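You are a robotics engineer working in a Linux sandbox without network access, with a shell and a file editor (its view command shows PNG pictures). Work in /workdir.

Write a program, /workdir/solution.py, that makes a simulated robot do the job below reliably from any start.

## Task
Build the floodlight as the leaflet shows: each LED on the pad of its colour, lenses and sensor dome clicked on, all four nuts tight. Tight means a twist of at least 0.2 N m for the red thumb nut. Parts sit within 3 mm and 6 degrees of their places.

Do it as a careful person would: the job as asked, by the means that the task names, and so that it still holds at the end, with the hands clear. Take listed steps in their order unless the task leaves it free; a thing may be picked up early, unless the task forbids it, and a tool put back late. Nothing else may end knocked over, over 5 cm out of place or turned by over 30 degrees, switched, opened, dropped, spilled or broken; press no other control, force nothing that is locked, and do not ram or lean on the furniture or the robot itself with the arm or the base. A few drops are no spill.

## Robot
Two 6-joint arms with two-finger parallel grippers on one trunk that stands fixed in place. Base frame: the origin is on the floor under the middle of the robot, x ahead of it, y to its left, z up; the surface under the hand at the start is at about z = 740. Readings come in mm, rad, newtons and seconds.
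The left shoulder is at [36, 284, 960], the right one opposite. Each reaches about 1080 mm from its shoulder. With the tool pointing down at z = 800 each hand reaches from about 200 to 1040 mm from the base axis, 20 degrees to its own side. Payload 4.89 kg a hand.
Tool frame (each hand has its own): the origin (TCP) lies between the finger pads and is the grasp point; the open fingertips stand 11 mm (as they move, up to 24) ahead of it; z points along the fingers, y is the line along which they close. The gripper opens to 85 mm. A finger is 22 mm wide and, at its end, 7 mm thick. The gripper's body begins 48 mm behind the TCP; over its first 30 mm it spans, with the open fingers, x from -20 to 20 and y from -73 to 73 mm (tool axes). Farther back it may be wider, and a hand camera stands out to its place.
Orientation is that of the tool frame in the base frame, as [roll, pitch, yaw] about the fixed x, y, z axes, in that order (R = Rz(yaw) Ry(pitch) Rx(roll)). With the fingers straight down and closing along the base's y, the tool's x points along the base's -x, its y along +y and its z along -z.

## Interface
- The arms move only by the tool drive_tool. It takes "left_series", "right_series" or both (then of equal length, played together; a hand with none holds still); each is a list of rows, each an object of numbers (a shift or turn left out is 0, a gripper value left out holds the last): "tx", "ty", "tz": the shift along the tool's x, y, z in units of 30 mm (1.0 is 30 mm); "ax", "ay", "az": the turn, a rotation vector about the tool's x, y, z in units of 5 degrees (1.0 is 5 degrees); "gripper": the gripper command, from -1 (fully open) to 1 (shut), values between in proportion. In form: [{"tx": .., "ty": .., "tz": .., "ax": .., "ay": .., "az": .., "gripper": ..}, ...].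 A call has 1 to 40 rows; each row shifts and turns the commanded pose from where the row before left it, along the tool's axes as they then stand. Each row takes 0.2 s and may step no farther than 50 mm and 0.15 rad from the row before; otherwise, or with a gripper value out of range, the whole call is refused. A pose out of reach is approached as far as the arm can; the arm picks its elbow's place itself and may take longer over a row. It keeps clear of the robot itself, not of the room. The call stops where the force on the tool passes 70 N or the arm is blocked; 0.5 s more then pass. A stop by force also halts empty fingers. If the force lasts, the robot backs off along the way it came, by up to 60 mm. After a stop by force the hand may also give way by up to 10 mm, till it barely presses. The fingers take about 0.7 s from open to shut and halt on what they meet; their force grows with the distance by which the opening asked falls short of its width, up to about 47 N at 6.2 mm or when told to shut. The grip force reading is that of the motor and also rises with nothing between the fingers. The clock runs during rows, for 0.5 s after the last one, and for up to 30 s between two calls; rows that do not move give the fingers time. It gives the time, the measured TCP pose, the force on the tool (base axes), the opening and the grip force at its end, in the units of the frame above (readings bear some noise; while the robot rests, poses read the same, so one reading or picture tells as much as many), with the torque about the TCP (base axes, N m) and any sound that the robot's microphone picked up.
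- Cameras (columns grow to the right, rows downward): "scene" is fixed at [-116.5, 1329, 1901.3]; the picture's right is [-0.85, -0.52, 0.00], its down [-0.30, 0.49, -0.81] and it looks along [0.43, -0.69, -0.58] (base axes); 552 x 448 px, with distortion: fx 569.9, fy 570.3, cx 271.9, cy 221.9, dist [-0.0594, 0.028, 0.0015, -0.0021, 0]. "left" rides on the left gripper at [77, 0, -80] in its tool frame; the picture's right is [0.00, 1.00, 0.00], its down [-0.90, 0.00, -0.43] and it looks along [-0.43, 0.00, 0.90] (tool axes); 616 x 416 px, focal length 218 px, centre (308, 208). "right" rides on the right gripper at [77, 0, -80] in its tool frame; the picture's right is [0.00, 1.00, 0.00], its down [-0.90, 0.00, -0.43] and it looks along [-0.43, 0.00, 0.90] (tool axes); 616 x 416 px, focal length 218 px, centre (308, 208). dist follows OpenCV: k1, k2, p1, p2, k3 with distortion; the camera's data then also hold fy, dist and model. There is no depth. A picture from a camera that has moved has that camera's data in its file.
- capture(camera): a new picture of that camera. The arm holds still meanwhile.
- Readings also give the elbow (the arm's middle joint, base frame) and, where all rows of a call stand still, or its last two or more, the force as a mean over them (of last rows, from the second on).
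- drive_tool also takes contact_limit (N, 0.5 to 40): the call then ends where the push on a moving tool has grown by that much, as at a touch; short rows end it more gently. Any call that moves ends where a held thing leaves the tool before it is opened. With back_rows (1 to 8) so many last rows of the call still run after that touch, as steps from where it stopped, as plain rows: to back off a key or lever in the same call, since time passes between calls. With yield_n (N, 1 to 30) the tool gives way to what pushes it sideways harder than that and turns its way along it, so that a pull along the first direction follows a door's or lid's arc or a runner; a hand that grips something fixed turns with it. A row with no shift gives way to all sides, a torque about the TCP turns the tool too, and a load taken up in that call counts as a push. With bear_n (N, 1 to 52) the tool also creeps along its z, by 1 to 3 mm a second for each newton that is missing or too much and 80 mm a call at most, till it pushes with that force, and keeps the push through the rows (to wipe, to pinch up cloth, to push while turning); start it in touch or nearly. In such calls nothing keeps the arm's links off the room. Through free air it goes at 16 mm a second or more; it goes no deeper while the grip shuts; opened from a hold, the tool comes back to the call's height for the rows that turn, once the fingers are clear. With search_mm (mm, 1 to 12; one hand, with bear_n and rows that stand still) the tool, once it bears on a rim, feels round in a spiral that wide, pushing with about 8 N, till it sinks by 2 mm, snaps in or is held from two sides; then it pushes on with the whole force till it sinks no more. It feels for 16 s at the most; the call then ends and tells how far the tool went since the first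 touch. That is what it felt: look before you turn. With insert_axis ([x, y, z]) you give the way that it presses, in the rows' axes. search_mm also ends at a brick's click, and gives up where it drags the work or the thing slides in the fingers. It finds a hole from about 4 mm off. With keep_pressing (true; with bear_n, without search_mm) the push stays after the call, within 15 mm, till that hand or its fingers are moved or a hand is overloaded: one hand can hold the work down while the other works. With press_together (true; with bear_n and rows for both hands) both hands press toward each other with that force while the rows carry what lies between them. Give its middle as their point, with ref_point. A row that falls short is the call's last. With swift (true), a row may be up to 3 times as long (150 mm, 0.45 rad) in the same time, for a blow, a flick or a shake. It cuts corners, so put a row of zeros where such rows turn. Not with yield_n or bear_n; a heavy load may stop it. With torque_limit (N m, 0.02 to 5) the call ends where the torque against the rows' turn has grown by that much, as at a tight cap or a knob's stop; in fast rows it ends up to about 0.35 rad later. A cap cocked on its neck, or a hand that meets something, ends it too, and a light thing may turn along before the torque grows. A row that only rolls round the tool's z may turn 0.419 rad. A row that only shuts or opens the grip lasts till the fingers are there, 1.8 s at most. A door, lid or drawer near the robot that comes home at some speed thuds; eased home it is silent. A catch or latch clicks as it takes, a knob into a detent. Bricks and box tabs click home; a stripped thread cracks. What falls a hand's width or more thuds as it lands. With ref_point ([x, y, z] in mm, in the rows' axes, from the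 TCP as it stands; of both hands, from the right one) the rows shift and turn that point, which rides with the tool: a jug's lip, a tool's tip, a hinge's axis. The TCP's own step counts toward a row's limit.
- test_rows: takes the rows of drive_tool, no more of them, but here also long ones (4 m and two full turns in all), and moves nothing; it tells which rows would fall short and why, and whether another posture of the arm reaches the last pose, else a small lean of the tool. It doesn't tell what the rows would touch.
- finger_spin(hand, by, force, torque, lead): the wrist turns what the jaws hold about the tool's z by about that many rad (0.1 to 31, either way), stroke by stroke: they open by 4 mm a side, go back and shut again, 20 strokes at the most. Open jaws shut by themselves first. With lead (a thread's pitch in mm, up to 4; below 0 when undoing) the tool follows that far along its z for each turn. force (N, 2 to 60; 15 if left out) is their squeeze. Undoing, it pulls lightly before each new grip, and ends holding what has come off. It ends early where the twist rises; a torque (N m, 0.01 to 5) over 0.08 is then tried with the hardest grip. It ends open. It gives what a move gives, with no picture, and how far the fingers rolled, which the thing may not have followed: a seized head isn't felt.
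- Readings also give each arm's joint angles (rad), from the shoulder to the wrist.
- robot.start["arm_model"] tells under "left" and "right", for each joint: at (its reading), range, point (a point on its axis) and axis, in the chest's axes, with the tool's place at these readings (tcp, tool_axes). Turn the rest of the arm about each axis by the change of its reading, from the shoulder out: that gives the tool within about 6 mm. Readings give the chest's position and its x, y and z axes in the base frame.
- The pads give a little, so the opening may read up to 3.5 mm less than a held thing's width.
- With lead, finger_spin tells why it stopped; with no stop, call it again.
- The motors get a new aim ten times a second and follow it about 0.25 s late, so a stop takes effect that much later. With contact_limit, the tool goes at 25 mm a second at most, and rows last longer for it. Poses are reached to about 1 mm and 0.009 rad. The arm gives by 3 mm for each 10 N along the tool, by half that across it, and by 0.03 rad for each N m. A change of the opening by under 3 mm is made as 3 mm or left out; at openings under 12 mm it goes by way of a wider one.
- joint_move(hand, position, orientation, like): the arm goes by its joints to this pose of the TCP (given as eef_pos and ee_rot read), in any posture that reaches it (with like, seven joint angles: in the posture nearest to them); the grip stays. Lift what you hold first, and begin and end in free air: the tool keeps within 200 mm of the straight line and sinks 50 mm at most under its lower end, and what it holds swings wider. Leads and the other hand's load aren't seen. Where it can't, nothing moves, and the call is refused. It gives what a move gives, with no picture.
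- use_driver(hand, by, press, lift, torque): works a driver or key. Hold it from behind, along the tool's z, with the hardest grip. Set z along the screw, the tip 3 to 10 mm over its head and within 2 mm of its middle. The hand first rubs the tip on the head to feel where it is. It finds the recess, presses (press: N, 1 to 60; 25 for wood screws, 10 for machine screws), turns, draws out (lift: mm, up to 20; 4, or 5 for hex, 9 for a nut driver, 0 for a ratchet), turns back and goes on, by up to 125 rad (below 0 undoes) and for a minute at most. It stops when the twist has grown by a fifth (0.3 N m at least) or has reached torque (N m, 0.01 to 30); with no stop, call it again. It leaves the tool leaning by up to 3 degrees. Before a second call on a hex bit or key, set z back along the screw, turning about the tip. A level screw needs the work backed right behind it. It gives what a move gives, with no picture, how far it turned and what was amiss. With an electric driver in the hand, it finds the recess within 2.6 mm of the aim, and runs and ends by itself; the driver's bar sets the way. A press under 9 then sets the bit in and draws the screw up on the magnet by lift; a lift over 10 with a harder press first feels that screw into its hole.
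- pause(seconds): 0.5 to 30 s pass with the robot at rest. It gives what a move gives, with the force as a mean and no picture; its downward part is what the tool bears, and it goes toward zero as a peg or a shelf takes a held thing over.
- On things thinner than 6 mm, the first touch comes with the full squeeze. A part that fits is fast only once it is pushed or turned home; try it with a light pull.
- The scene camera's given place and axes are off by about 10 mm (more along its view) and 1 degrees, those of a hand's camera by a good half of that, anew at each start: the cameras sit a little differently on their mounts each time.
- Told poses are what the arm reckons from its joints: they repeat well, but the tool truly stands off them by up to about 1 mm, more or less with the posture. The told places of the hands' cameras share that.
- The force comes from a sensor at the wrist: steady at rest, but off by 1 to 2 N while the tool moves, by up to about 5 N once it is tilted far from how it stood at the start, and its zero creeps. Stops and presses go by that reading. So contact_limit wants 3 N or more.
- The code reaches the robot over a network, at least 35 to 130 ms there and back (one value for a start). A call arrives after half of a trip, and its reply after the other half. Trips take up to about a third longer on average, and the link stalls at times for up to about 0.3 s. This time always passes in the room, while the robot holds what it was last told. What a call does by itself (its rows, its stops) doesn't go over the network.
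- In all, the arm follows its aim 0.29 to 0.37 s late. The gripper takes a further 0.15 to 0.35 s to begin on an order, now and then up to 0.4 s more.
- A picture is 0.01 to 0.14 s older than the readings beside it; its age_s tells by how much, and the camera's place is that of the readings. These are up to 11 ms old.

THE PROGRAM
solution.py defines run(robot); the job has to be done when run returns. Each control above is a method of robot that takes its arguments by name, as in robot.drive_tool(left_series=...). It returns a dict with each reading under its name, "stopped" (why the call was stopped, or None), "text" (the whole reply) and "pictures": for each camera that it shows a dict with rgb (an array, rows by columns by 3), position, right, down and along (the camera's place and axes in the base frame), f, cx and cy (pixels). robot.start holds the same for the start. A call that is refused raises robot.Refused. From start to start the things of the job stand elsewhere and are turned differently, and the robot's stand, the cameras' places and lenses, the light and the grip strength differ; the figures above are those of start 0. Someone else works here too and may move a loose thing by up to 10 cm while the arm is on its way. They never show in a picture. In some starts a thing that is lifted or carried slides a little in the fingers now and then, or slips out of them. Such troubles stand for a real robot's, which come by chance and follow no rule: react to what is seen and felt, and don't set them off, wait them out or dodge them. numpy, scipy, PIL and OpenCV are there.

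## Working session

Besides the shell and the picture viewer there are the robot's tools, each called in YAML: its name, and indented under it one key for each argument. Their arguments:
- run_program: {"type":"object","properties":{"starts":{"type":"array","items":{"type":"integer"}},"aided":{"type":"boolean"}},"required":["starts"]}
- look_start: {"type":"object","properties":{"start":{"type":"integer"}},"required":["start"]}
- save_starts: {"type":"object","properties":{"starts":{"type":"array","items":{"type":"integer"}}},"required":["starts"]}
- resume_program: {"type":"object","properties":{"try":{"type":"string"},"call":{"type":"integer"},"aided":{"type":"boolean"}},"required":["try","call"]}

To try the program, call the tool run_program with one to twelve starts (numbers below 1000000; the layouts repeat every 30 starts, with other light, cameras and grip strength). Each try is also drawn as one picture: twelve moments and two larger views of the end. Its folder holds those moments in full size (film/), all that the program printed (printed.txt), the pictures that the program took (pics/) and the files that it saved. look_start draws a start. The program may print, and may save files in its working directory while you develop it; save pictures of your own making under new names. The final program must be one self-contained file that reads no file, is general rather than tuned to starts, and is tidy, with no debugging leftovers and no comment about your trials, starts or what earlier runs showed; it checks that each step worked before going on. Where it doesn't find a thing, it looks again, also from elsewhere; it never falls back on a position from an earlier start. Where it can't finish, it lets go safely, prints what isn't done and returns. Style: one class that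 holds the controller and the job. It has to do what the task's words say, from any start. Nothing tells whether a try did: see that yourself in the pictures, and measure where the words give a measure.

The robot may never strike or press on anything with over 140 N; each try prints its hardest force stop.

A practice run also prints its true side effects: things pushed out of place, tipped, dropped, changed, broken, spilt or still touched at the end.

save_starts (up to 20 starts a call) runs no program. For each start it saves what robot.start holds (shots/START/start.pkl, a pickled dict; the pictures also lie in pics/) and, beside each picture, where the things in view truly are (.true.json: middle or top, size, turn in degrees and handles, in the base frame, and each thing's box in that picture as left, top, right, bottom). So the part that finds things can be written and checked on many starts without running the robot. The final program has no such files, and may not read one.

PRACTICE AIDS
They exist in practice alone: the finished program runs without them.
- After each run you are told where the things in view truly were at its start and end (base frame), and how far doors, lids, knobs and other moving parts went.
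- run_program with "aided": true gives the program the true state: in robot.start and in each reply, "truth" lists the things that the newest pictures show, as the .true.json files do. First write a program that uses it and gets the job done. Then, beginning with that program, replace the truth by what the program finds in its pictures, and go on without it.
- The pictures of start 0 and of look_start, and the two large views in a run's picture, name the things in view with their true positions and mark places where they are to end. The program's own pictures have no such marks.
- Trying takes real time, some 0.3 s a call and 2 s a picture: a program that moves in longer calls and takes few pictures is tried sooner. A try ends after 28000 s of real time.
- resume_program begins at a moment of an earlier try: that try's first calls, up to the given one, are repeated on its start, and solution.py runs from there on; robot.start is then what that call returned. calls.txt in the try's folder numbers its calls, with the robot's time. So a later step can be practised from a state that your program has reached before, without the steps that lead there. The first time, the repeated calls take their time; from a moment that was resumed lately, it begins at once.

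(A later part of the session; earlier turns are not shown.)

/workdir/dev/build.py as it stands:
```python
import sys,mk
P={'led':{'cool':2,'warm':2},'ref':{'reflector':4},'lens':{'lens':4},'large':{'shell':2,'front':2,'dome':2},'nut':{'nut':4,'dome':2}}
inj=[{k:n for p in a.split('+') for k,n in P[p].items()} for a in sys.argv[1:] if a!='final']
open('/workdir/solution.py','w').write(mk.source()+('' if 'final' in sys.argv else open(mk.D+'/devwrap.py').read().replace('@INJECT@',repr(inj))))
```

View /workdir/dev/m.png

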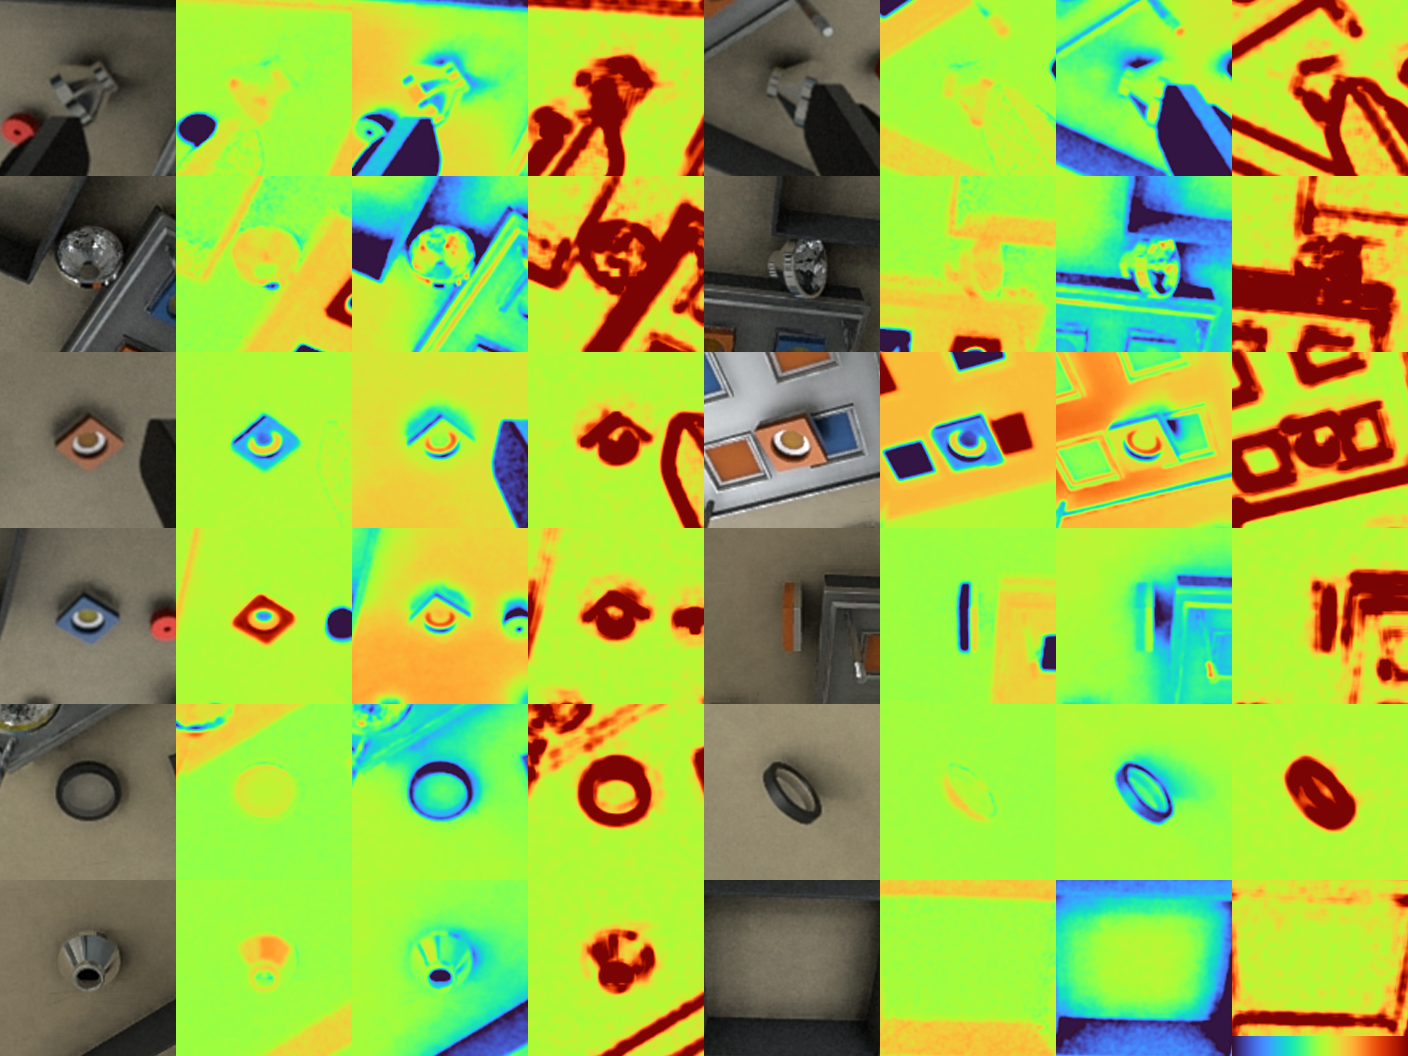

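```bash
cd /workdir/dev && wc -l p?.py devwrap.py build.py && cat p1.py p2.py
```

```text
  373 p1.py
  120 p2.py
  196 p3.py
  273 p4.py
  342 p5.py
  322 p6.py
  100 devwrap.py
    4 build.py
 1730 total
"""Builds the floodlight of the leaflet with two arms and their hand cameras.

Lengths are in mm, angles in rad. A part's place is the middle of its underside.
A pose of the tool is (x, y, z, yaw, lean); the line along which the fingers close stays level.
"""
from collections import Counter
from itertools import groupby
from types import SimpleNamespace as Record

import cv2
import numpy as np
from scipy.ndimage import maximum_filter1d, uniform_filter1d
from scipy.optimize import least_squares
from scipy.spatial.transform import Rotation

SIDE = {"left": 1.0, "right": -1.0}
UP = np.array([0.0, 0.0, 1.0])
CORNERS = np.array([(-1.0, -1.0), (1.0, -1.0), (1.0, 1.0), (-1.0, 1.0)])
QUARTER = np.pi / 2

# The base, with heights over the table.
PLATE_HALF, PLATE_TOP, LIP_INSIDE = 85.0, 30.0, 76.5
PAD_PITCH, PAD_HALF = 36.0, 16.0
STUD_PITCH, STUD_TOP, THREAD_TOP, THREAD_PITCH = 68.0, 92.0, 86.3, 1.0
LEAFLET_WIDTH, LEAFLET_DEPTH, LEAFLET_SLOPE = 420.0, 150.0, np.tan(np.radians(60))


# ---------------------------------------------------------------- geometry

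def turn(vector):
    return Rotation.from_rotvec(vector).as_matrix()


def about_z(angle):
    return turn(np.multiply.outer(angle, UP))


def wrap(angle, period=2 * np.pi):
    return (angle + period / 2) % period - period / 2


def unit(vectors):
    return vectors / np.linalg.norm(vectors, axis=-1, keepdims=True)


def tool_axes(yaw, lean):
    """Fingers down; a positive lean swings them away from the camera's side."""
    return about_z(yaw) @ turn(np.multiply.outer(lean, [0.0, -1.0, 0.0])) @ np.diag([-1.0, 1.0, -1.0])


def tip_length(opening):
    """How far the fingertips stand ahead of the TCP."""
    return np.sqrt(53.7 ** 2 - (opening / 2 - 7.0) ** 2) - 29.4


def ring(radius, *heights, middle=(0.0, 0.0)):
    angles = np.arange(48) * np.pi / 24
    circle = middle + radius * np.c_[np.cos(angles), np.sin(angles)]
    return np.array([(x, y, z) for z in heights for x, y in circle])


def square(half, *heights):
    return np.array([(x, y, z) for z in heights for x, y in CORNERS * half])


def box(xs, ys, zs):
    return np.array([(x, y, z) for x in xs for y in ys for z in zs], float)


def axes_of(thing):
    """A thing stands upright at its yaw, unless it is a stray with axes of its own."""
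    return thing.axes if hasattr(thing, "axes") else about_z(thing.yaw)


def placed(points, thing):
    """Points of a thing's own frame in the robot's frame."""
    return thing.place + points @ axes_of(thing).T


def changed(record, **changes):
    return Record(**{**vars(record), **changes})


# ---------------------------------------------------------------- the parts

def led(colour):
    tint, other = ("bluer", "redder") if colour == "cool" else ("redder", "bluer")
    return Record(count=2, half=18.0, square=True, height=12.0, width=36.0, waist=6.0, tips=5.5, probe=14.0,
                  level=12.0, zones=[(colour, 13, 17.5), ("not " + colour, 28, 32)],
                  edges=[(square(18.3, 7, 12), colour)], seated=[(square(18, 11), tint), (ring(12, 11), other)],
                  looks=colour, patches=[(square(18, 0, 4), 0), (square(18, 4, 12), 1), (ring(11, 12), 0)],
                  tilts=(0, 90, 180))


WINDOWS = [ring(22, 3, middle=middle) for middle in CORNERS * PAD_PITCH]
WALLS = [box((-84, 84), (81, 84), (0, 46)) @ about_z(k * QUARTER) for k in range(4)]
DOME = np.r_[ring(15, 0, 14), ring(13.8, 18), ring(11.3, 21.7), ring(8, 24)]
RIM = [(ring(25, 25, 32), "light"), (ring(22.5, 32), "dark")]

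# half, square, height: the outline. width, waist, tips: what the fingers hold, its height and that of their tips.
# probe: the opening with which the fingertips feel the top. zones: what lies how far from the middle
# as seen from above at the level. edges: convex bodies, each with the shade that is stronger inside.
# patches: convex bodies from the bottom up that have the part's looks (1) or not (0).
# tilts: the angles, in degrees, at which it comes to rest on the table.
KINDS = {
    "shell": Record(count=1, half=84.0, square=True, height=46.0, width=3.0, waist=32.0, tips=28.0, probe=0.0,
                    level=46.0, zones=[("dark", 81, 84), ("not dark", 0, 45), ("not dark", 104, 110)],
                    edges=[(square(84, 0, 46), "slate")],
                    looks="dark", patches=[(wall, 1) for wall in WALLS], tilts=(0,)),
    "front": Record(count=1, half=86.0, square=True, height=17.0, width=20.0, waist=10.0, tips=5.0, probe=0.0,
                    level=3.0, zones=[("dark", 62, 84), ("not dark", 22, 50), ("not dark", 90, 96)],
                    edges=[(square(86, 0, 3), "dark")] + [(window, "light") for window in WINDOWS],
                    looks="dark", patches=[(square(86, 0, 3), 1), (ring(10, 3, 17), 0)] + [(w, 0) for w in WINDOWS],
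                    tilts=(0,)),
    "cool": led("cool"),
    "warm": led("warm"),
    "nut": Record(count=4, half=13.0, square=False, height=14.0, width=26.0, waist=9.5, tips=3.5, probe=10.0,
                  level=11.0, zones=[("red", 4, 11), ("not red", 19, 24)],
                  edges=[(ring(12.1, 5, 14), "red"), (ring(3.2, 14), "dark")],
                  looks="red", patches=[(ring(7, 0, 5), 1), (ring(12.5, 5, 14), 1)], tilts=(0, 90, 180)),
    "lens": Record(count=4, half=25.0, square=False, height=11.0, width=50.0, waist=7.0, tips=4.0, probe=38.0,
                   level=11.0, zones=[("dark", 20, 24), ("not dark", 0, 14), ("not dark", 30, 34)],
                   edges=[(ring(24.8, 3, 11), "dark")],
                   looks="dark", patches=[(ring(17, 5), 0), (ring(22, 0, 3), 1), (ring(25, 3, 11), 1), (ring(17, 5), 0)],
                   tilts=(0, 90, 180)),
    "reflector": Record(count=4, half=25.0, square=False, height=32.0, width=50.0, waist=28.5, tips=22.0, probe=38.0,
                        level=32.0, zones=[("grey", 12, 23), ("not dark", 12, 23), ("not grey", 31, 36)],
                        edges=RIM, seated=RIM + 2 * [(ring(8, 4), "dark")],
                        looks="shiny", patches=[(ring(11.5, 0, 7), 1), (np.r_[ring(11.5, 7), ring(25, 25, 32)], 1)],
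                        tilts=(0, 61.6, 180)),
    "dome": Record(count=1, half=15.0, square=False, height=24.0, width=30.0, waist=7.0, tips=4.0, probe=0.0,
                   level=16.0, zones=[("white", 0, 11), ("not grey", 21, 26)],
                   edges=[(DOME, "light")], looks="white", patches=[(DOME, 1)], tilts=(0, 90, 180)),
}


# seat: the height of a fitted part. entry: how much higher it has to be to move sideways.
# loose: the most by which it is higher once it has found its way in, but is not yet made fast.
SEATS = {
    "cool": Record(seat=30.0, entry=9.0, loose=1.3),
    "warm": Record(seat=30.0, entry=9.0, loose=1.3),
    "reflector": Record(seat=35.0, entry=12.0, loose=2.0),
    "lens": Record(seat=64.0, entry=8.0, loose=2.2),
    "shell": Record(seat=30.0, entry=70.0, loose=3.5),
    "front": Record(seat=76.0, entry=23.0, loose=3.0),
    "nut": Record(seat=79.7, entry=17.0, loose=8.0),
    "dome": Record(seat=80.5, entry=17.0, loose=3.0),
}
HOME = 1.6  # the most by which a fitted part's top is felt too high
CLICKING, LARGE = ("lens", "dome"), ("shell", "front")


def moved(edges, middle, height=0.0):
    return [(body + [*middle, height], name) for body, name in edges]


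def seated_edges(name):
    """The edges of a part as it looks on the base."""
    return getattr(KINDS[name], "seated", KINDS[name].edges)


def fitted_edges(name):
    return moved(seated_edges(name), (0, 0), SEATS[name].seat)


def leaflet_slots(pads):
    """The places of the parts, step by step as in the leaflet; 'under' is what an empty one looks like."""
    stacks, studs, middle = CORNERS * PAD_PITCH, CORNERS * STUD_PITCH, np.zeros((1, 2))
    stud = [(ring(3, 80, STUD_TOP - 0.5), "light")]
    steps = [(pads, stacks, [[(square(PAD_HALF, PLATE_TOP), colour)] for colour in pads]),
             (["reflector"] * 4, stacks, [fitted_edges(colour) for colour in pads]),
             (["lens"] * 4, stacks, [fitted_edges("reflector")] * 4),
             (["shell"], middle, [sum((moved(fitted_edges("lens"), m) for m in stacks), [])]),
             (["front"], middle, [sum((moved(stud, m) for m in studs), [])]),
             (["nut"] * 4, studs, [stud] * 4),
             (["dome"], middle, [[(ring(9.8, 90.5, 92.7), "light")]])]
    return [Record(step=step, kind=name, middle=place, under=under, done=False)
            for step, columns in enumerate(steps) for name, place, under in zip(*columns)]


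def bodies(part):
    """Convex pieces that make up a part."""
    kind = KINDS[part.kind]
    if part.kind == "shell":
        return WALLS
    if part.kind == "front":
        return [square(kind.half, 0, 3), ring(10, 3, kind.height)]
    return [(square if kind.square else ring)(kind.half, 0, kind.height)]


def surface(name):
    return np.concatenate([patch for patch, _ in KINDS[name].patches])


def is_stray(part):
    return hasattr(part, "axes")


def base_bodies():
    return [square(PLATE_HALF, 0, PLATE_TOP + 5)] + [ring(3, PLATE_TOP, STUD_TOP, middle=m)
                                                     for m in CORNERS * STUD_PITCH]


def leaflet_body(leaflet, table):
    foot = box([leaflet.x], leaflet.ys, [table])
    return np.r_[foot, foot + [LEAFLET_DEPTH, 0, 0], foot + [LEAFLET_DEPTH, 0, LEAFLET_DEPTH * LEAFLET_SLOPE]]


# ---------------------------------------------------------------- pictures

def gripper_bodies(opening):
    """Convex pieces of the gripper that its camera sees, in tool axes."""
    tip, half = tip_length(opening), opening / 2
    pieces = [box((-20, 20), (-30, 30), (-46, -80))]
    for s in (-1, 1):
        pieces.append(box((-11, 11), (s * half, s * (half + 7.5)), (tip, tip - 38)))
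        pieces.append(box((-8, 8), (s * half, s * (half + 14)), (tip - 6, tip - 38)))
        pieces.append(np.r_[box((-17, 17), (s * (half - 1), s * (half + 27)), (tip - 37, tip - 48)),
                            box((-20, 20), (s * 5, s * 78), (-62, -80))])
    return pieces


def make_view(picture, hand, tcp, axes, opening):
    """A hand camera's picture, its colours divided by the table's."""
    told = np.array([picture["right"], picture["down"], picture["along"]], float).T
    rgb = picture["rgb"].astype(np.float32)
    r, g, b = rgb[:240:2, ::2].reshape(-1, 3).T
    beige = (r > 0.93 * g) & (r < 1.45 * g) & (b < 0.93 * g) & (b > 0.6 * g) & (g > 50)
    table = np.median(np.c_[r, g, b][beige] if beige.sum() > 500 else rgb.reshape(-1, 3), axis=0)
    return Record(colour=(rgb / table).astype(np.float32), told_axes=Rotation.from_matrix(told).as_matrix(),
                  told_place=np.array(picture["position"], float), focal=picture["f"],
                  centre=np.array([picture["cx"] - 0.5, picture["cy"] - 0.5]),
                  hand=hand, tcp=tcp, tool=axes, opening=opening)


def camera_pose(view, mount):
    """True axes and place of a camera, given the error of its mount."""
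    return view.told_axes @ turn(mount[3:]), view.told_place + view.told_axes @ mount[:3]


def project(view, points):
    local = (points - view.place) @ view.axes
    return local[..., :2] / np.maximum(local[..., 2:], 1.0) * view.focal + view.centre


def paint_out(view, points, grow=2):
    """Marks the pixels behind a convex body as useless."""
    hull = cv2.convexHull(np.round(project(view, points)).astype(np.int32))
    cv2.fillConvexPoly(view.clear, hull, 0)
    cv2.polylines(view.clear, [hull], True, 0, 2 * grow + 1)


def masked(views, pieces):
    """Copies of views in which convex bodies are painted out."""
    views = [changed(view, clear=view.clear.copy()) for view in views]
    for view in views:
        for piece in pieces:
            paint_out(view, piece)
    return views


def register(view, mount, grow=2):
    """Gives a view its true camera pose and the mask of what the gripper hides."""
    view.axes, view.place = camera_pose(view, mount)
    view.clear = np.ones(view.colour.shape[:2], np.uint8)
    for piece in gripper_bodies(view.opening):
        paint_out(view, view.tcp + piece @ view.tool.T, grow)
    return view


def flatten(view, xs, ys, height):
    """The view laid on a level plane, and where that is valid."""
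    grid = np.stack([*np.meshgrid(xs, ys, indexing="ij"), np.full((len(xs), len(ys)), height)], -1)
    u, v = np.moveaxis(project(view, grid).astype(np.float32), -1, 0)
    colour = cv2.remap(view.colour, u, v, cv2.INTER_LINEAR, borderMode=cv2.BORDER_REPLICATE)
    return colour, cv2.remap(view.clear, u, v, cv2.INTER_NEAREST) > 0


def shade(colour, name):
    """How strongly each pixel has the named shade."""
    r, g, b = np.moveaxis(colour, -1, 0)
    if name in ("light", "dark"):
        return np.log(b + 0.3) * (0.5 if name == "light" else -0.5)
    if name == "slate":
        return 1.5 * shade(colour, "cool") - 0.5 * np.log(r + 0.3)
    if name in ("bluer", "redder"):
        return (b - r) * (0.35 if name == "bluer" else -0.35)
    return {"cool": b - r, "warm": r - b, "red": r - g}[name] / (r + g + b + 0.3)


def has(colour, name):
    """Which pixels belong to the named class."""
    if name.startswith("not "):
        return ~has(colour, name[4:])
    r, g, b = np.moveaxis(colour, -1, 0)
    cool = shade(colour, "cool")
    return {"cool": lambda: cool > 0.2,
            "warm": lambda: (cool < -0.17) & (g > 0.45 * r),
            "red": lambda: (g < 0.45 * r) & (r > 0.3),
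            "dark": lambda: (np.maximum(r, b) < 0.6) & (g > 0.6 * r),
            "grey": lambda: (cool > 0.028) & (cool < 0.2),
            "white": lambda: (cool > 0.028) & (cool < 0.2) & (b > 1.0),
            "shiny": lambda: cv2.blur(np.abs(cv2.Laplacian(np.log(b + 0.3), cv2.CV_32F)), (5, 5)) > 0.12,
            "table": lambda: (np.abs(cool) < 0.028) & (g > 0.5)}[name]()


# ---------------------------------------------------------------- calibration on the base's pads

def pad_middles(base):
    return placed(np.c_[CORNERS * PAD_PITCH, np.full(4, PLATE_TOP)], base)


def find_pads(view, middle, span):
    """The best square of two warm and two cool pads near a place on the table."""
    step = 2.0
    xs, ys = (np.arange(c - span - 70, c + span + 70, step) for c in middle[:2])
    colour, valid = flatten(view, xs, ys, middle[2] + PLATE_TOP)
    tint = cv2.blur(shade(colour, "warm") * valid, (15, 15))
    best = Record(score=0.0)
    for yaw in np.radians(np.arange(-45, 45, 5)):
        shifts = np.round(CORNERS * PAD_PITCH @ about_z(yaw)[:2, :2].T / step).astype(int)
        pads = np.sort([np.roll(tint, -shift, (0, 1)) for shift in shifts], axis=0)
        score = np.minimum(-pads[1], pads[2])
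        i, j = np.unravel_index(score.argmax(), score.shape)
        if score[i, j] > best.score:
            best = Record(score=score[i, j], place=np.array([xs[i], ys[j], middle[2]]), yaw=yaw)
    return best if best.score > 0.15 else None


def sight_pads(view, base):
    """(index, pixel, warm) for each pad that a view shows whole."""
    step, sightings = 0.5, []
    offsets = np.arange(-40, 40.1, step)
    for index, (x, y, z) in enumerate(pad_middles(base)):
        colour, valid = flatten(view, x + offsets, y + offsets, z)
        tint = colour[..., 0] - colour[..., 2]
        inner, outer = np.median(tint[70:91, 70:91]), np.median(tint)
        _, labels, stats, middles = cv2.connectedComponentsWithStats(
            ((tint - (inner + outer) / 2) * np.sign(inner - outer) > 0).astype(np.uint8))
        blob = labels[80, 80]
        whole = valid[cv2.dilate((labels == blob).astype(np.uint8), np.ones((7, 7))) > 0].all()
        if blob and whole and abs(np.sqrt(stats[blob, 4]) * step - 2 * PAD_HALF) < 2.5:
            dy, dx = offsets[0] + middles[blob] * step
            sightings.append((index, project(view, np.array([x + dx, y + dy, z])), inner > outer))
    return sightings


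def calibrate(views, base, table=None):
    """Error of a camera's mount and the base's pose, from its pads as seen from several sides."""
    def misses(v):
        pads = pad_middles(Record(place=v[6:9], yaw=v[9]))
        out = [v[:3] / 60, v[3:6] * 10, [0.0 if table is None else (v[8] - table) * 5]]
        for view, sightings in zip(views, seen):
            view.axes, view.place = camera_pose(view, v[:6])
            out += [project(view, pads[index]) - pixel for index, pixel, _ in sightings]
        return np.concatenate(out)

    values = np.r_[np.zeros(6), base.place, base.yaw]
    seen = []
    for view in views:
        guess = find_pads(register(view, values[:6], 12), base.place, 50)
        if guess:
            guess.yaw = base.yaw
        seen.append(sight_pads(view, guess) if guess else [])
    for _ in range(3):
        fit = least_squares(misses, values, loss="soft_l1", f_scale=0.3, x_scale="jac")
        values = fit.x
        base = Record(place=values[6:9], yaw=values[9], mount=values[:6])
        seen = [sight_pads(register(view, base.mount), base) for view in views]
    votes = [sum(1 if warm else -1 for i, _, warm in sum(seen, []) if i == index) for index in range(4)]
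    base.pads = ["warm" if vote > 0 else "cool" for vote in votes]
    sound = sum(len(s) >= 2 for s in seen) >= 5 and np.percentile(np.abs(fit.fun), 90) < 0.6
    return base if sound and base.pads.count("warm") == 2 else None


# ---------------------------------------------------------------- fitting outlines

SOUND_MATCH = 0.4


def smooth_shade(view, name):
    return cv2.GaussianBlur(shade(view.colour, name), (0, 0), 0.6)


def outlines(views, edges, thing):
    """Points along the outlines that each view should show of a thing, with their normals there."""
    traces = []
    for view in views:
        for body, name in edges:
            pixels = project(view, placed(body, thing))
            order = cv2.convexHull(pixels.astype(np.float32), returnPoints=False)[:, 0]
            order = np.r_[order, order[0]]
            steps = np.diff(pixels[order], axis=0)
            run = np.r_[0, np.cumsum(np.linalg.norm(steps, axis=1))]
            stops = np.linspace(0, run[-1], int(np.clip(run[-1] / 2, 12, 120)) + 2)[1:-1]
            points = np.array([np.interp(stops, run, column) for column in body[order].T]).T
            normals = unit(steps[np.searchsorted(run, stops) - 1])[:, ::-1] * [1, -1]
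            traces.append(Record(view=view, points=points, normals=normals, name=name,
                                 picture=smooth_shade(view, name)))
    return traces


def contrast(trace, pixels, reach=0.8):
    """How much stronger the shade is inside the outline than outside, and where that can be seen."""
    def read(image, at, how):
        return cv2.remap(image, at.astype(np.float32), None, how)

    inside, outside = (read(trace.picture, pixels + s * trace.normals, cv2.INTER_CUBIC) for s in (-reach, reach))
    return inside - outside, read(trace.view.clear, pixels, cv2.INTER_NEAREST) > 0


def search(views, edges, guess, span, swing):
    """The best match on a grid of shifts and turns round a guess, then on a finer grid round that match."""
    traces = outlines(views, edges, guess)
    for trace in traces:
        depth = (placed(trace.points, guess) - trace.view.place) @ trace.view.axes[:, 2]
        trace.scale = trace.view.focal / np.maximum(depth, 50)[:, None]
    radius = max(np.linalg.norm(body[:, :2], axis=1).max() for body, _ in edges)
    step = max(span / 20, min(1 / np.mean([trace.scale.mean() for trace in traces]), 1.0))
    best = guess
    for _ in range(2):
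        offsets = np.arange(-np.ceil(span / step), np.ceil(span / step) + 1) * step
        shifts = box(offsets, offsets, [0.0])
        turns = np.ceil(swing * radius / (1.5 * step))
        matches = []
        for yaw in best.yaw + np.arange(-turns, turns + 1) * swing / max(turns, 1):
            total = seen = 0
            for trace in traces:
                points = placed(trace.points, Record(place=best.place, yaw=yaw)) + shifts[:, None]
                strength, valid = contrast(trace, project(trace.view, points), 0.6 + 0.7 * step * trace.scale)
                total, seen = total + (np.tanh(strength / 0.12) * valid).sum(1), seen + valid.sum(1)
            score = total / np.maximum(seen, 0.7 * seen.max() + 1)
            matches.append(Record(score=score.max(), place=best.place + shifts[score.argmax()], yaw=yaw))
        best = max(matches, key=lambda match: match.score)
        span, swing, step = 1.5 * step, min(swing, 2 * step / radius), step / 3
    return best


def fit(views, edges, guess, span, swing=0.0):
    """The level pose near a guess, at its height, in which a thing's outlines match the views.

    The score is the share of the outlines in sight that is matched by an edge.
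    """
    def pose(v):
        return Record(place=np.array([v[0], v[1], guess.place[2]]), yaw=v[2])

    def misses(v):
        return np.concatenate([((project(t.view, placed(t.points, pose(v))) - t.found) * t.normals).sum(1) * t.weight
                               for t in traces] + [(v - start) * [0.1, 0.1, 1 if swing else 1e4]])

    coarse = search(views, edges, guess, span, swing)
    values = start = np.r_[coarse.place[:2], coarse.yaw]
    traces = outlines(views, edges, coarse)
    for width in (2.0, 1.5, 1.5):
        offsets = np.arange(-width, width + 0.01, 0.125)
        for trace in traces:
            pixels = project(trace.view, placed(trace.points, pose(values)))
            strength, valid = contrast(trace, pixels + offsets[:, None, None] * trace.normals)
            peak = strength.argmax(0)
            trace.found, trace.valid = pixels + offsets[peak, None] * trace.normals, valid.all(0)
            inner = (peak > 0) & (peak < len(offsets) - 1)
            trace.weight = np.clip(strength.max(0) / 0.06, 0, 1) * trace.valid * inner
        values = least_squares(misses, values, loss="cauchy", f_scale=0.5, x_scale="jac").x
    weight, valid = (np.concatenate([getattr(t, name) for t in traces]) for name in ("weight", "valid"))
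    matched = (weight > 0.4) & (np.abs(misses(values)[:len(weight)]) < 0.8 * weight)
    found = pose(values)
    found.score = matched.sum() / max(valid.sum(), 0.35 * len(valid))
    return found


def drift(before, after, part):
    """By how many pixels the outlines of a held part have moved between two views."""
    lags, shifts = np.arange(-12, 12.01, 0.25), []
    for trace in outlines([before], KINDS[part.kind].edges, part):
        pixels = project(before, placed(trace.points, part)) + lags[:, None, None] * trace.normals
        old, valid = contrast(trace, pixels)
        trace.picture = smooth_shade(after, trace.name)
        old, new = (np.tanh(np.abs(edge) / 0.12) * valid for edge in (old, contrast(trace, pixels)[0]))
        core = old[32:-32] - old[32:-32].mean(0)
        match = np.array([(core * new[k:k + len(core)]).sum(0) for k in range(65)])
        match = uniform_filter1d(match, match.shape[1] // 6, axis=1, mode="wrap")
        shifts += list(np.abs(lags[16 + match.argmax(0)])[valid[44:53].all(0)])
    return np.median(shifts)


def steepest(views, place, count):
    """The views that show a place from most nearly above."""
    def slant(view):
        u, v = np.round(project(view, place)).astype(int)
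        shown = 20 < u < view.clear.shape[1] - 20 and 15 < v < view.clear.shape[0] - 15 and view.clear[v, u]
        return np.linalg.norm(view.place - place) ** 2 / (view.place[2] - place[2]) + (0 if shown else 1e5)

    return sorted(views, key=slant)[:count]
```

```bash
cd /workdir/dev && cat p3.py
```

```text
# ---------------------------------------------------------------- finding things on the table

MAP_STEP = 2.0
MAP_XS, MAP_YS = np.arange(200, 1250, MAP_STEP), np.arange(-760, 760, MAP_STEP)


def mosaic(views, height):
    """All views laid on one level plane, the steepest counting most; what none shows looks like table."""
    total, weights = np.full((len(MAP_XS), len(MAP_YS), 3), 1e-5, np.float32), 1e-5
    for view in views:
        colour, valid = flatten(view, MAP_XS, MAP_YS, height)
        aside = np.add.outer((MAP_XS - view.place[0]) ** 2, (MAP_YS - view.place[1]) ** 2)
        weight = (valid / (1 + aside / (view.place[2] - height) ** 2) ** 6).astype(np.float32)[..., None]
        total, weights = total + colour * weight, weights + weight
    return total / weights, weights[..., 0] > 2e-4


def on_table(room, margin):
    return np.outer((MAP_XS > room.xs[0] + margin) & (MAP_XS < room.xs[1] - margin),
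                    (MAP_YS > room.ys[0] + margin) & (MAP_YS < room.ys[1] - margin))


def find_room(views, table):
    """The table's bounds and the foot of the leaflet that stands on it."""
    colour, seen = mosaic(views, table + 3)
    colour = cv2.blur(colour, (3, 3))
    bare = cv2.morphologyEx((has(colour, "table") & seen).astype(np.uint8), cv2.MORPH_OPEN, np.ones((9, 9)))
    xs, ys = MAP_XS[bare.sum(1) * MAP_STEP > 250], MAP_YS[bare.sum(0) * MAP_STEP > 250]
    if len(xs) < 100 or len(ys) < 100:
        return None
    room = Record(table=table, xs=(xs[0], xs[-1]), ys=(ys[0], ys[-1]))
    paper = (has(colour, "white") & on_table(room, 20)).astype(np.uint8)
    _, labels, stats, _ = cv2.connectedComponentsWithStats(cv2.morphologyEx(paper, cv2.MORPH_OPEN, np.ones((3, 3))))
    wide = [k for k in range(1, len(stats)) if stats[k, cv2.CC_STAT_WIDTH] * MAP_STEP > 300]
    if not wide:
        return None
    rows, columns = np.nonzero(labels == max(wide, key=lambda k: stats[k, cv2.CC_STAT_AREA]))
    foot = np.nonzero(np.bincount(rows) * MAP_STEP > 120)[0][0]
    ys = MAP_YS[columns[(rows >= foot) & (rows < foot + 45)]]
    room.leaflet = Record(x=MAP_XS[foot], ys=(min(ys.min(), ys.max() - LEAFLET_WIDTH),
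                                              max(ys.max(), ys.min() + LEAFLET_WIDTH)))
    return room


def candidates(name, colour, room):
    """Places on a mosaic that look like a kind of part, the best first."""
    kind = KINDS[name]
    large = name in LARGE
    cells = np.ceil(kind.zones[-1][2] * (1.42 if large else 1) / MAP_STEP)
    offsets = np.arange(-cells, cells + 1) * MAP_STEP
    grid = np.stack(np.meshgrid(offsets, offsets, indexing="ij"), -1)
    yaws = np.radians(np.arange(0, 90, 4.5)) if large else [0.0]
    classes = [has(colour, zone[0]).astype(np.float32) for zone in kind.zones]
    scores = []
    for yaw in yaws:
        distance = np.linalg.norm(grid @ about_z(yaw)[:2, :2], np.inf if large else 2, axis=-1)
        masks = [((distance >= inner) & (distance <= outer)).astype(np.float32) for _, inner, outer in kind.zones]
        scores.append(np.prod([cv2.filter2D(c, -1, m / m.sum()) for c, m in zip(classes, masks)], axis=0))
    score = np.max(scores, axis=0) * on_table(room, 12)
    for _ in range(kind.count + 4):
        i, j = np.unravel_index(score.argmax(), score.shape)
        if score[i, j] < (0.35 if large else 0.5):
            return
        yield Record(place=np.array([MAP_XS[i], MAP_YS[j], room.table]), score=score[i, j],
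                     yaw=yaws[np.argmax([s[i, j] for s in scores])])
        cv2.circle(score, (int(j), int(i)), int(1.7 * kind.half / MAP_STEP), 0, -1)


def find_parts(views, room, base, names):
    """The parts of these kinds that stand upright on the table."""
    views = masked(views, [placed(body, base) for body in base_bodies()] + [leaflet_body(room.leaflet, room.table)])
    parts = []
    for name in names:
        kind, found = KINDS[name], []
        for guess in candidates(name, mosaic(views, room.table + kind.level)[0], room):
            best = steepest(views, guess.place + UP * kind.level, 3)
            swing = 0.0 if not kind.square else 0.15 if name in LARGE else QUARTER / 2
            part = fit(best, kind.edges, guess, 32 if name == "shell" else 10, swing)
            if part.score + guess.score > 1.1:
                found.append(changed(part, kind=name, confirmed=False))
                views = masked(views, [placed(body, part) for body in bodies(found[-1])])
            if len(found) == kind.count:
                break
        parts += found
    return parts


# ---------------------------------------------------------------- finding a part that may lie in any way

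def as_evidence(views, name):
    """Views whose pixels say for (1) or against (-1) a kind of part, or nothing (0)."""
    return [changed(view, colour=(2 * has(view.colour, KINDS[name].looks) - 1).astype(np.float32) * view.clear)
            for view in views]


def blobs(views, name, xs, ys, table):
    """The middles of the few spots in space that most views show in the looks of a part."""
    size = int(2 * KINDS[name].half / MAP_STEP) | 1
    heights = table + np.arange(6, STUD_TOP + 25, 8)
    votes = []
    for height in heights:
        laid = [flatten(view, xs, ys, height) for view in views]
        share = sum((looks > 0) & valid for looks, valid in laid) / (sum(valid for _, valid in laid) + 1.0)
        votes.append(cv2.blur(share ** 2, (size, size)))
    best, level = np.max(votes, axis=0), np.argmax(votes, axis=0)
    for _ in range(3):
        i, j = np.unravel_index(best.argmax(), best.shape)
        if best[i, j] > 0.01:
            yield np.array([xs[i], ys[j], heights[level[i, j]]])
        cv2.circle(best, (int(j), int(i)), size, 0, -1)


def agreement(views, part):
    """The evidence that a part's patches cover, and how many pixels in sight they cover."""
    patches = [(placed(patch, part), value) for patch, value in KINDS[part.kind].patches]
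    total = area = 0
    for view in views:
        hulls = [(cv2.convexHull((16 * project(view, patch)).astype(np.int32)), value) for patch, value in patches]
        left, top, wide, high = np.array(cv2.boundingRect(np.concatenate([hull for hull, _ in hulls]))) // 16
        left, top, right, bottom = np.maximum([left, top, left + wide + 2, top + high + 2], 0)
        evidence = view.colour[top:bottom, left:right]
        if evidence.size:
            cover = np.zeros(evidence.shape, np.float32)
            for hull, value in hulls[::1 if (view.place - part.place) @ part.axes[:, 2] > 0 else -1]:
                cv2.fillConvexPoly(cover, hull - 16 * np.int32([left, top]), value, shift=4)
            cover *= evidence
            total, area = total + cover.sum(), area + np.count_nonzero(cover)
    return total, area


def posed(name, middle, axes, table=None):
    """A stray part with this middle and these axes; given the table, let down on it."""
    place = middle - axes[:, 2] * KINDS[name].height / 2
    if table is not None:
        place[2] = table - (surface(name) @ axes[2]).min()
    return Record(kind=name, place=place, axes=axes, middle=place + axes[:, 2] * KINDS[name].height / 2)


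def anneal(views, starts, table, random):
    """The pose that agrees best, by random steps from ever fewer starts. On a table they keep their tilt."""
    half = KINDS[starts[0].kind].half
    ranked = [(agreement(views, part)[0], part) for part in starts]
    for keep, steps, reach in ((12, 20, 2 + half / 6), (4, 60, 3.0), (1, 120, 1.0)):
        ranked = sorted(ranked, key=lambda entry: -entry[0])[:keep]
        for index, (score, part) in enumerate(ranked):
            for step in random.normal(size=(steps, 6)) * (random.random((steps, 6)) < 0.5) * reach:
                swing = step[3:] / half * (1 if table is None else UP)
                trial = posed(part.kind, part.middle + step[:3], turn(swing) @ part.axes, table)
                trial_score = agreement(views, trial)[0]
                if trial_score > score:
                    score, part = trial_score, trial
            ranked[index] = score, part
    total, area = agreement(views, ranked[0][1])
    return changed(ranked[0][1], score=total, share=total / (area + 1))


def find_stray(views, name, spots, table):
    """The pose of a part that lies in any way near one of some spots; a resting pose is preferred."""
    random = np.random.default_rng(0)
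    yaws = np.radians(np.arange(0, 360, 20))

    def starts(tilts, support):
        return [posed(name, spot, about_z(yaw) @ turn([0, np.radians(tilt), 0]), support)
                for spot in spots for tilt in tilts for yaw in yaws]

    resting = max((changed(anneal(views, starts([tilt], table), table, random), tilt=tilt)
                   for tilt in KINDS[name].tilts), key=lambda part: part.score)
    tilts = (0, 15, 30) if name in LARGE else (0, 30, 60, 90, 120, 180)
    free = anneal(views, starts(tilts, None) + [resting], None, random)
    return resting if resting.score > 0.93 * free.score else changed(free, tilt=None)


def lookalikes(name, parts, room, base):
    """Convex bodies of the known things that might be taken for a kind of part."""
    looks = KINDS[name].looks
    pieces = [placed(body, part) for part in parts if looks in (KINDS[part.kind].looks, "shiny") for body in bodies(part)]
    pieces += [middle + square(PAD_HALF, 0) for middle, colour in zip(pad_middles(base), base.pads) if colour == looks]
    return pieces + [leaflet_body(room.leaflet, room.table)]


def find_again(views, name, near, known, room, base):
    """A part that lies in any way near a place and is none of the known bodies, or None."""
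    kind, views = KINDS[name], masked(views, known)
    evidence = as_evidence(views, name)
    xs, ys = (np.arange(c - 170, c + 170, MAP_STEP) for c in near[:2])
    spots = list(blobs(evidence, name, xs, ys, room.table))
    spots += [part.place + UP * kind.height / 2 for part in find_parts(views, room, base, [name])]
    part = find_stray(evidence, name, spots, room.table) if spots else None
    if part is None or part.share < 0.3:
        return None
    if part.tilt != 0:
        return part
    guess = Record(place=part.place, yaw=np.arctan2(part.axes[1, 0], part.axes[0, 0]))
    return changed(fit(views, kind.edges, guess, 4, 0.1 if kind.square else 0.0), kind=name, confirmed=True)
```

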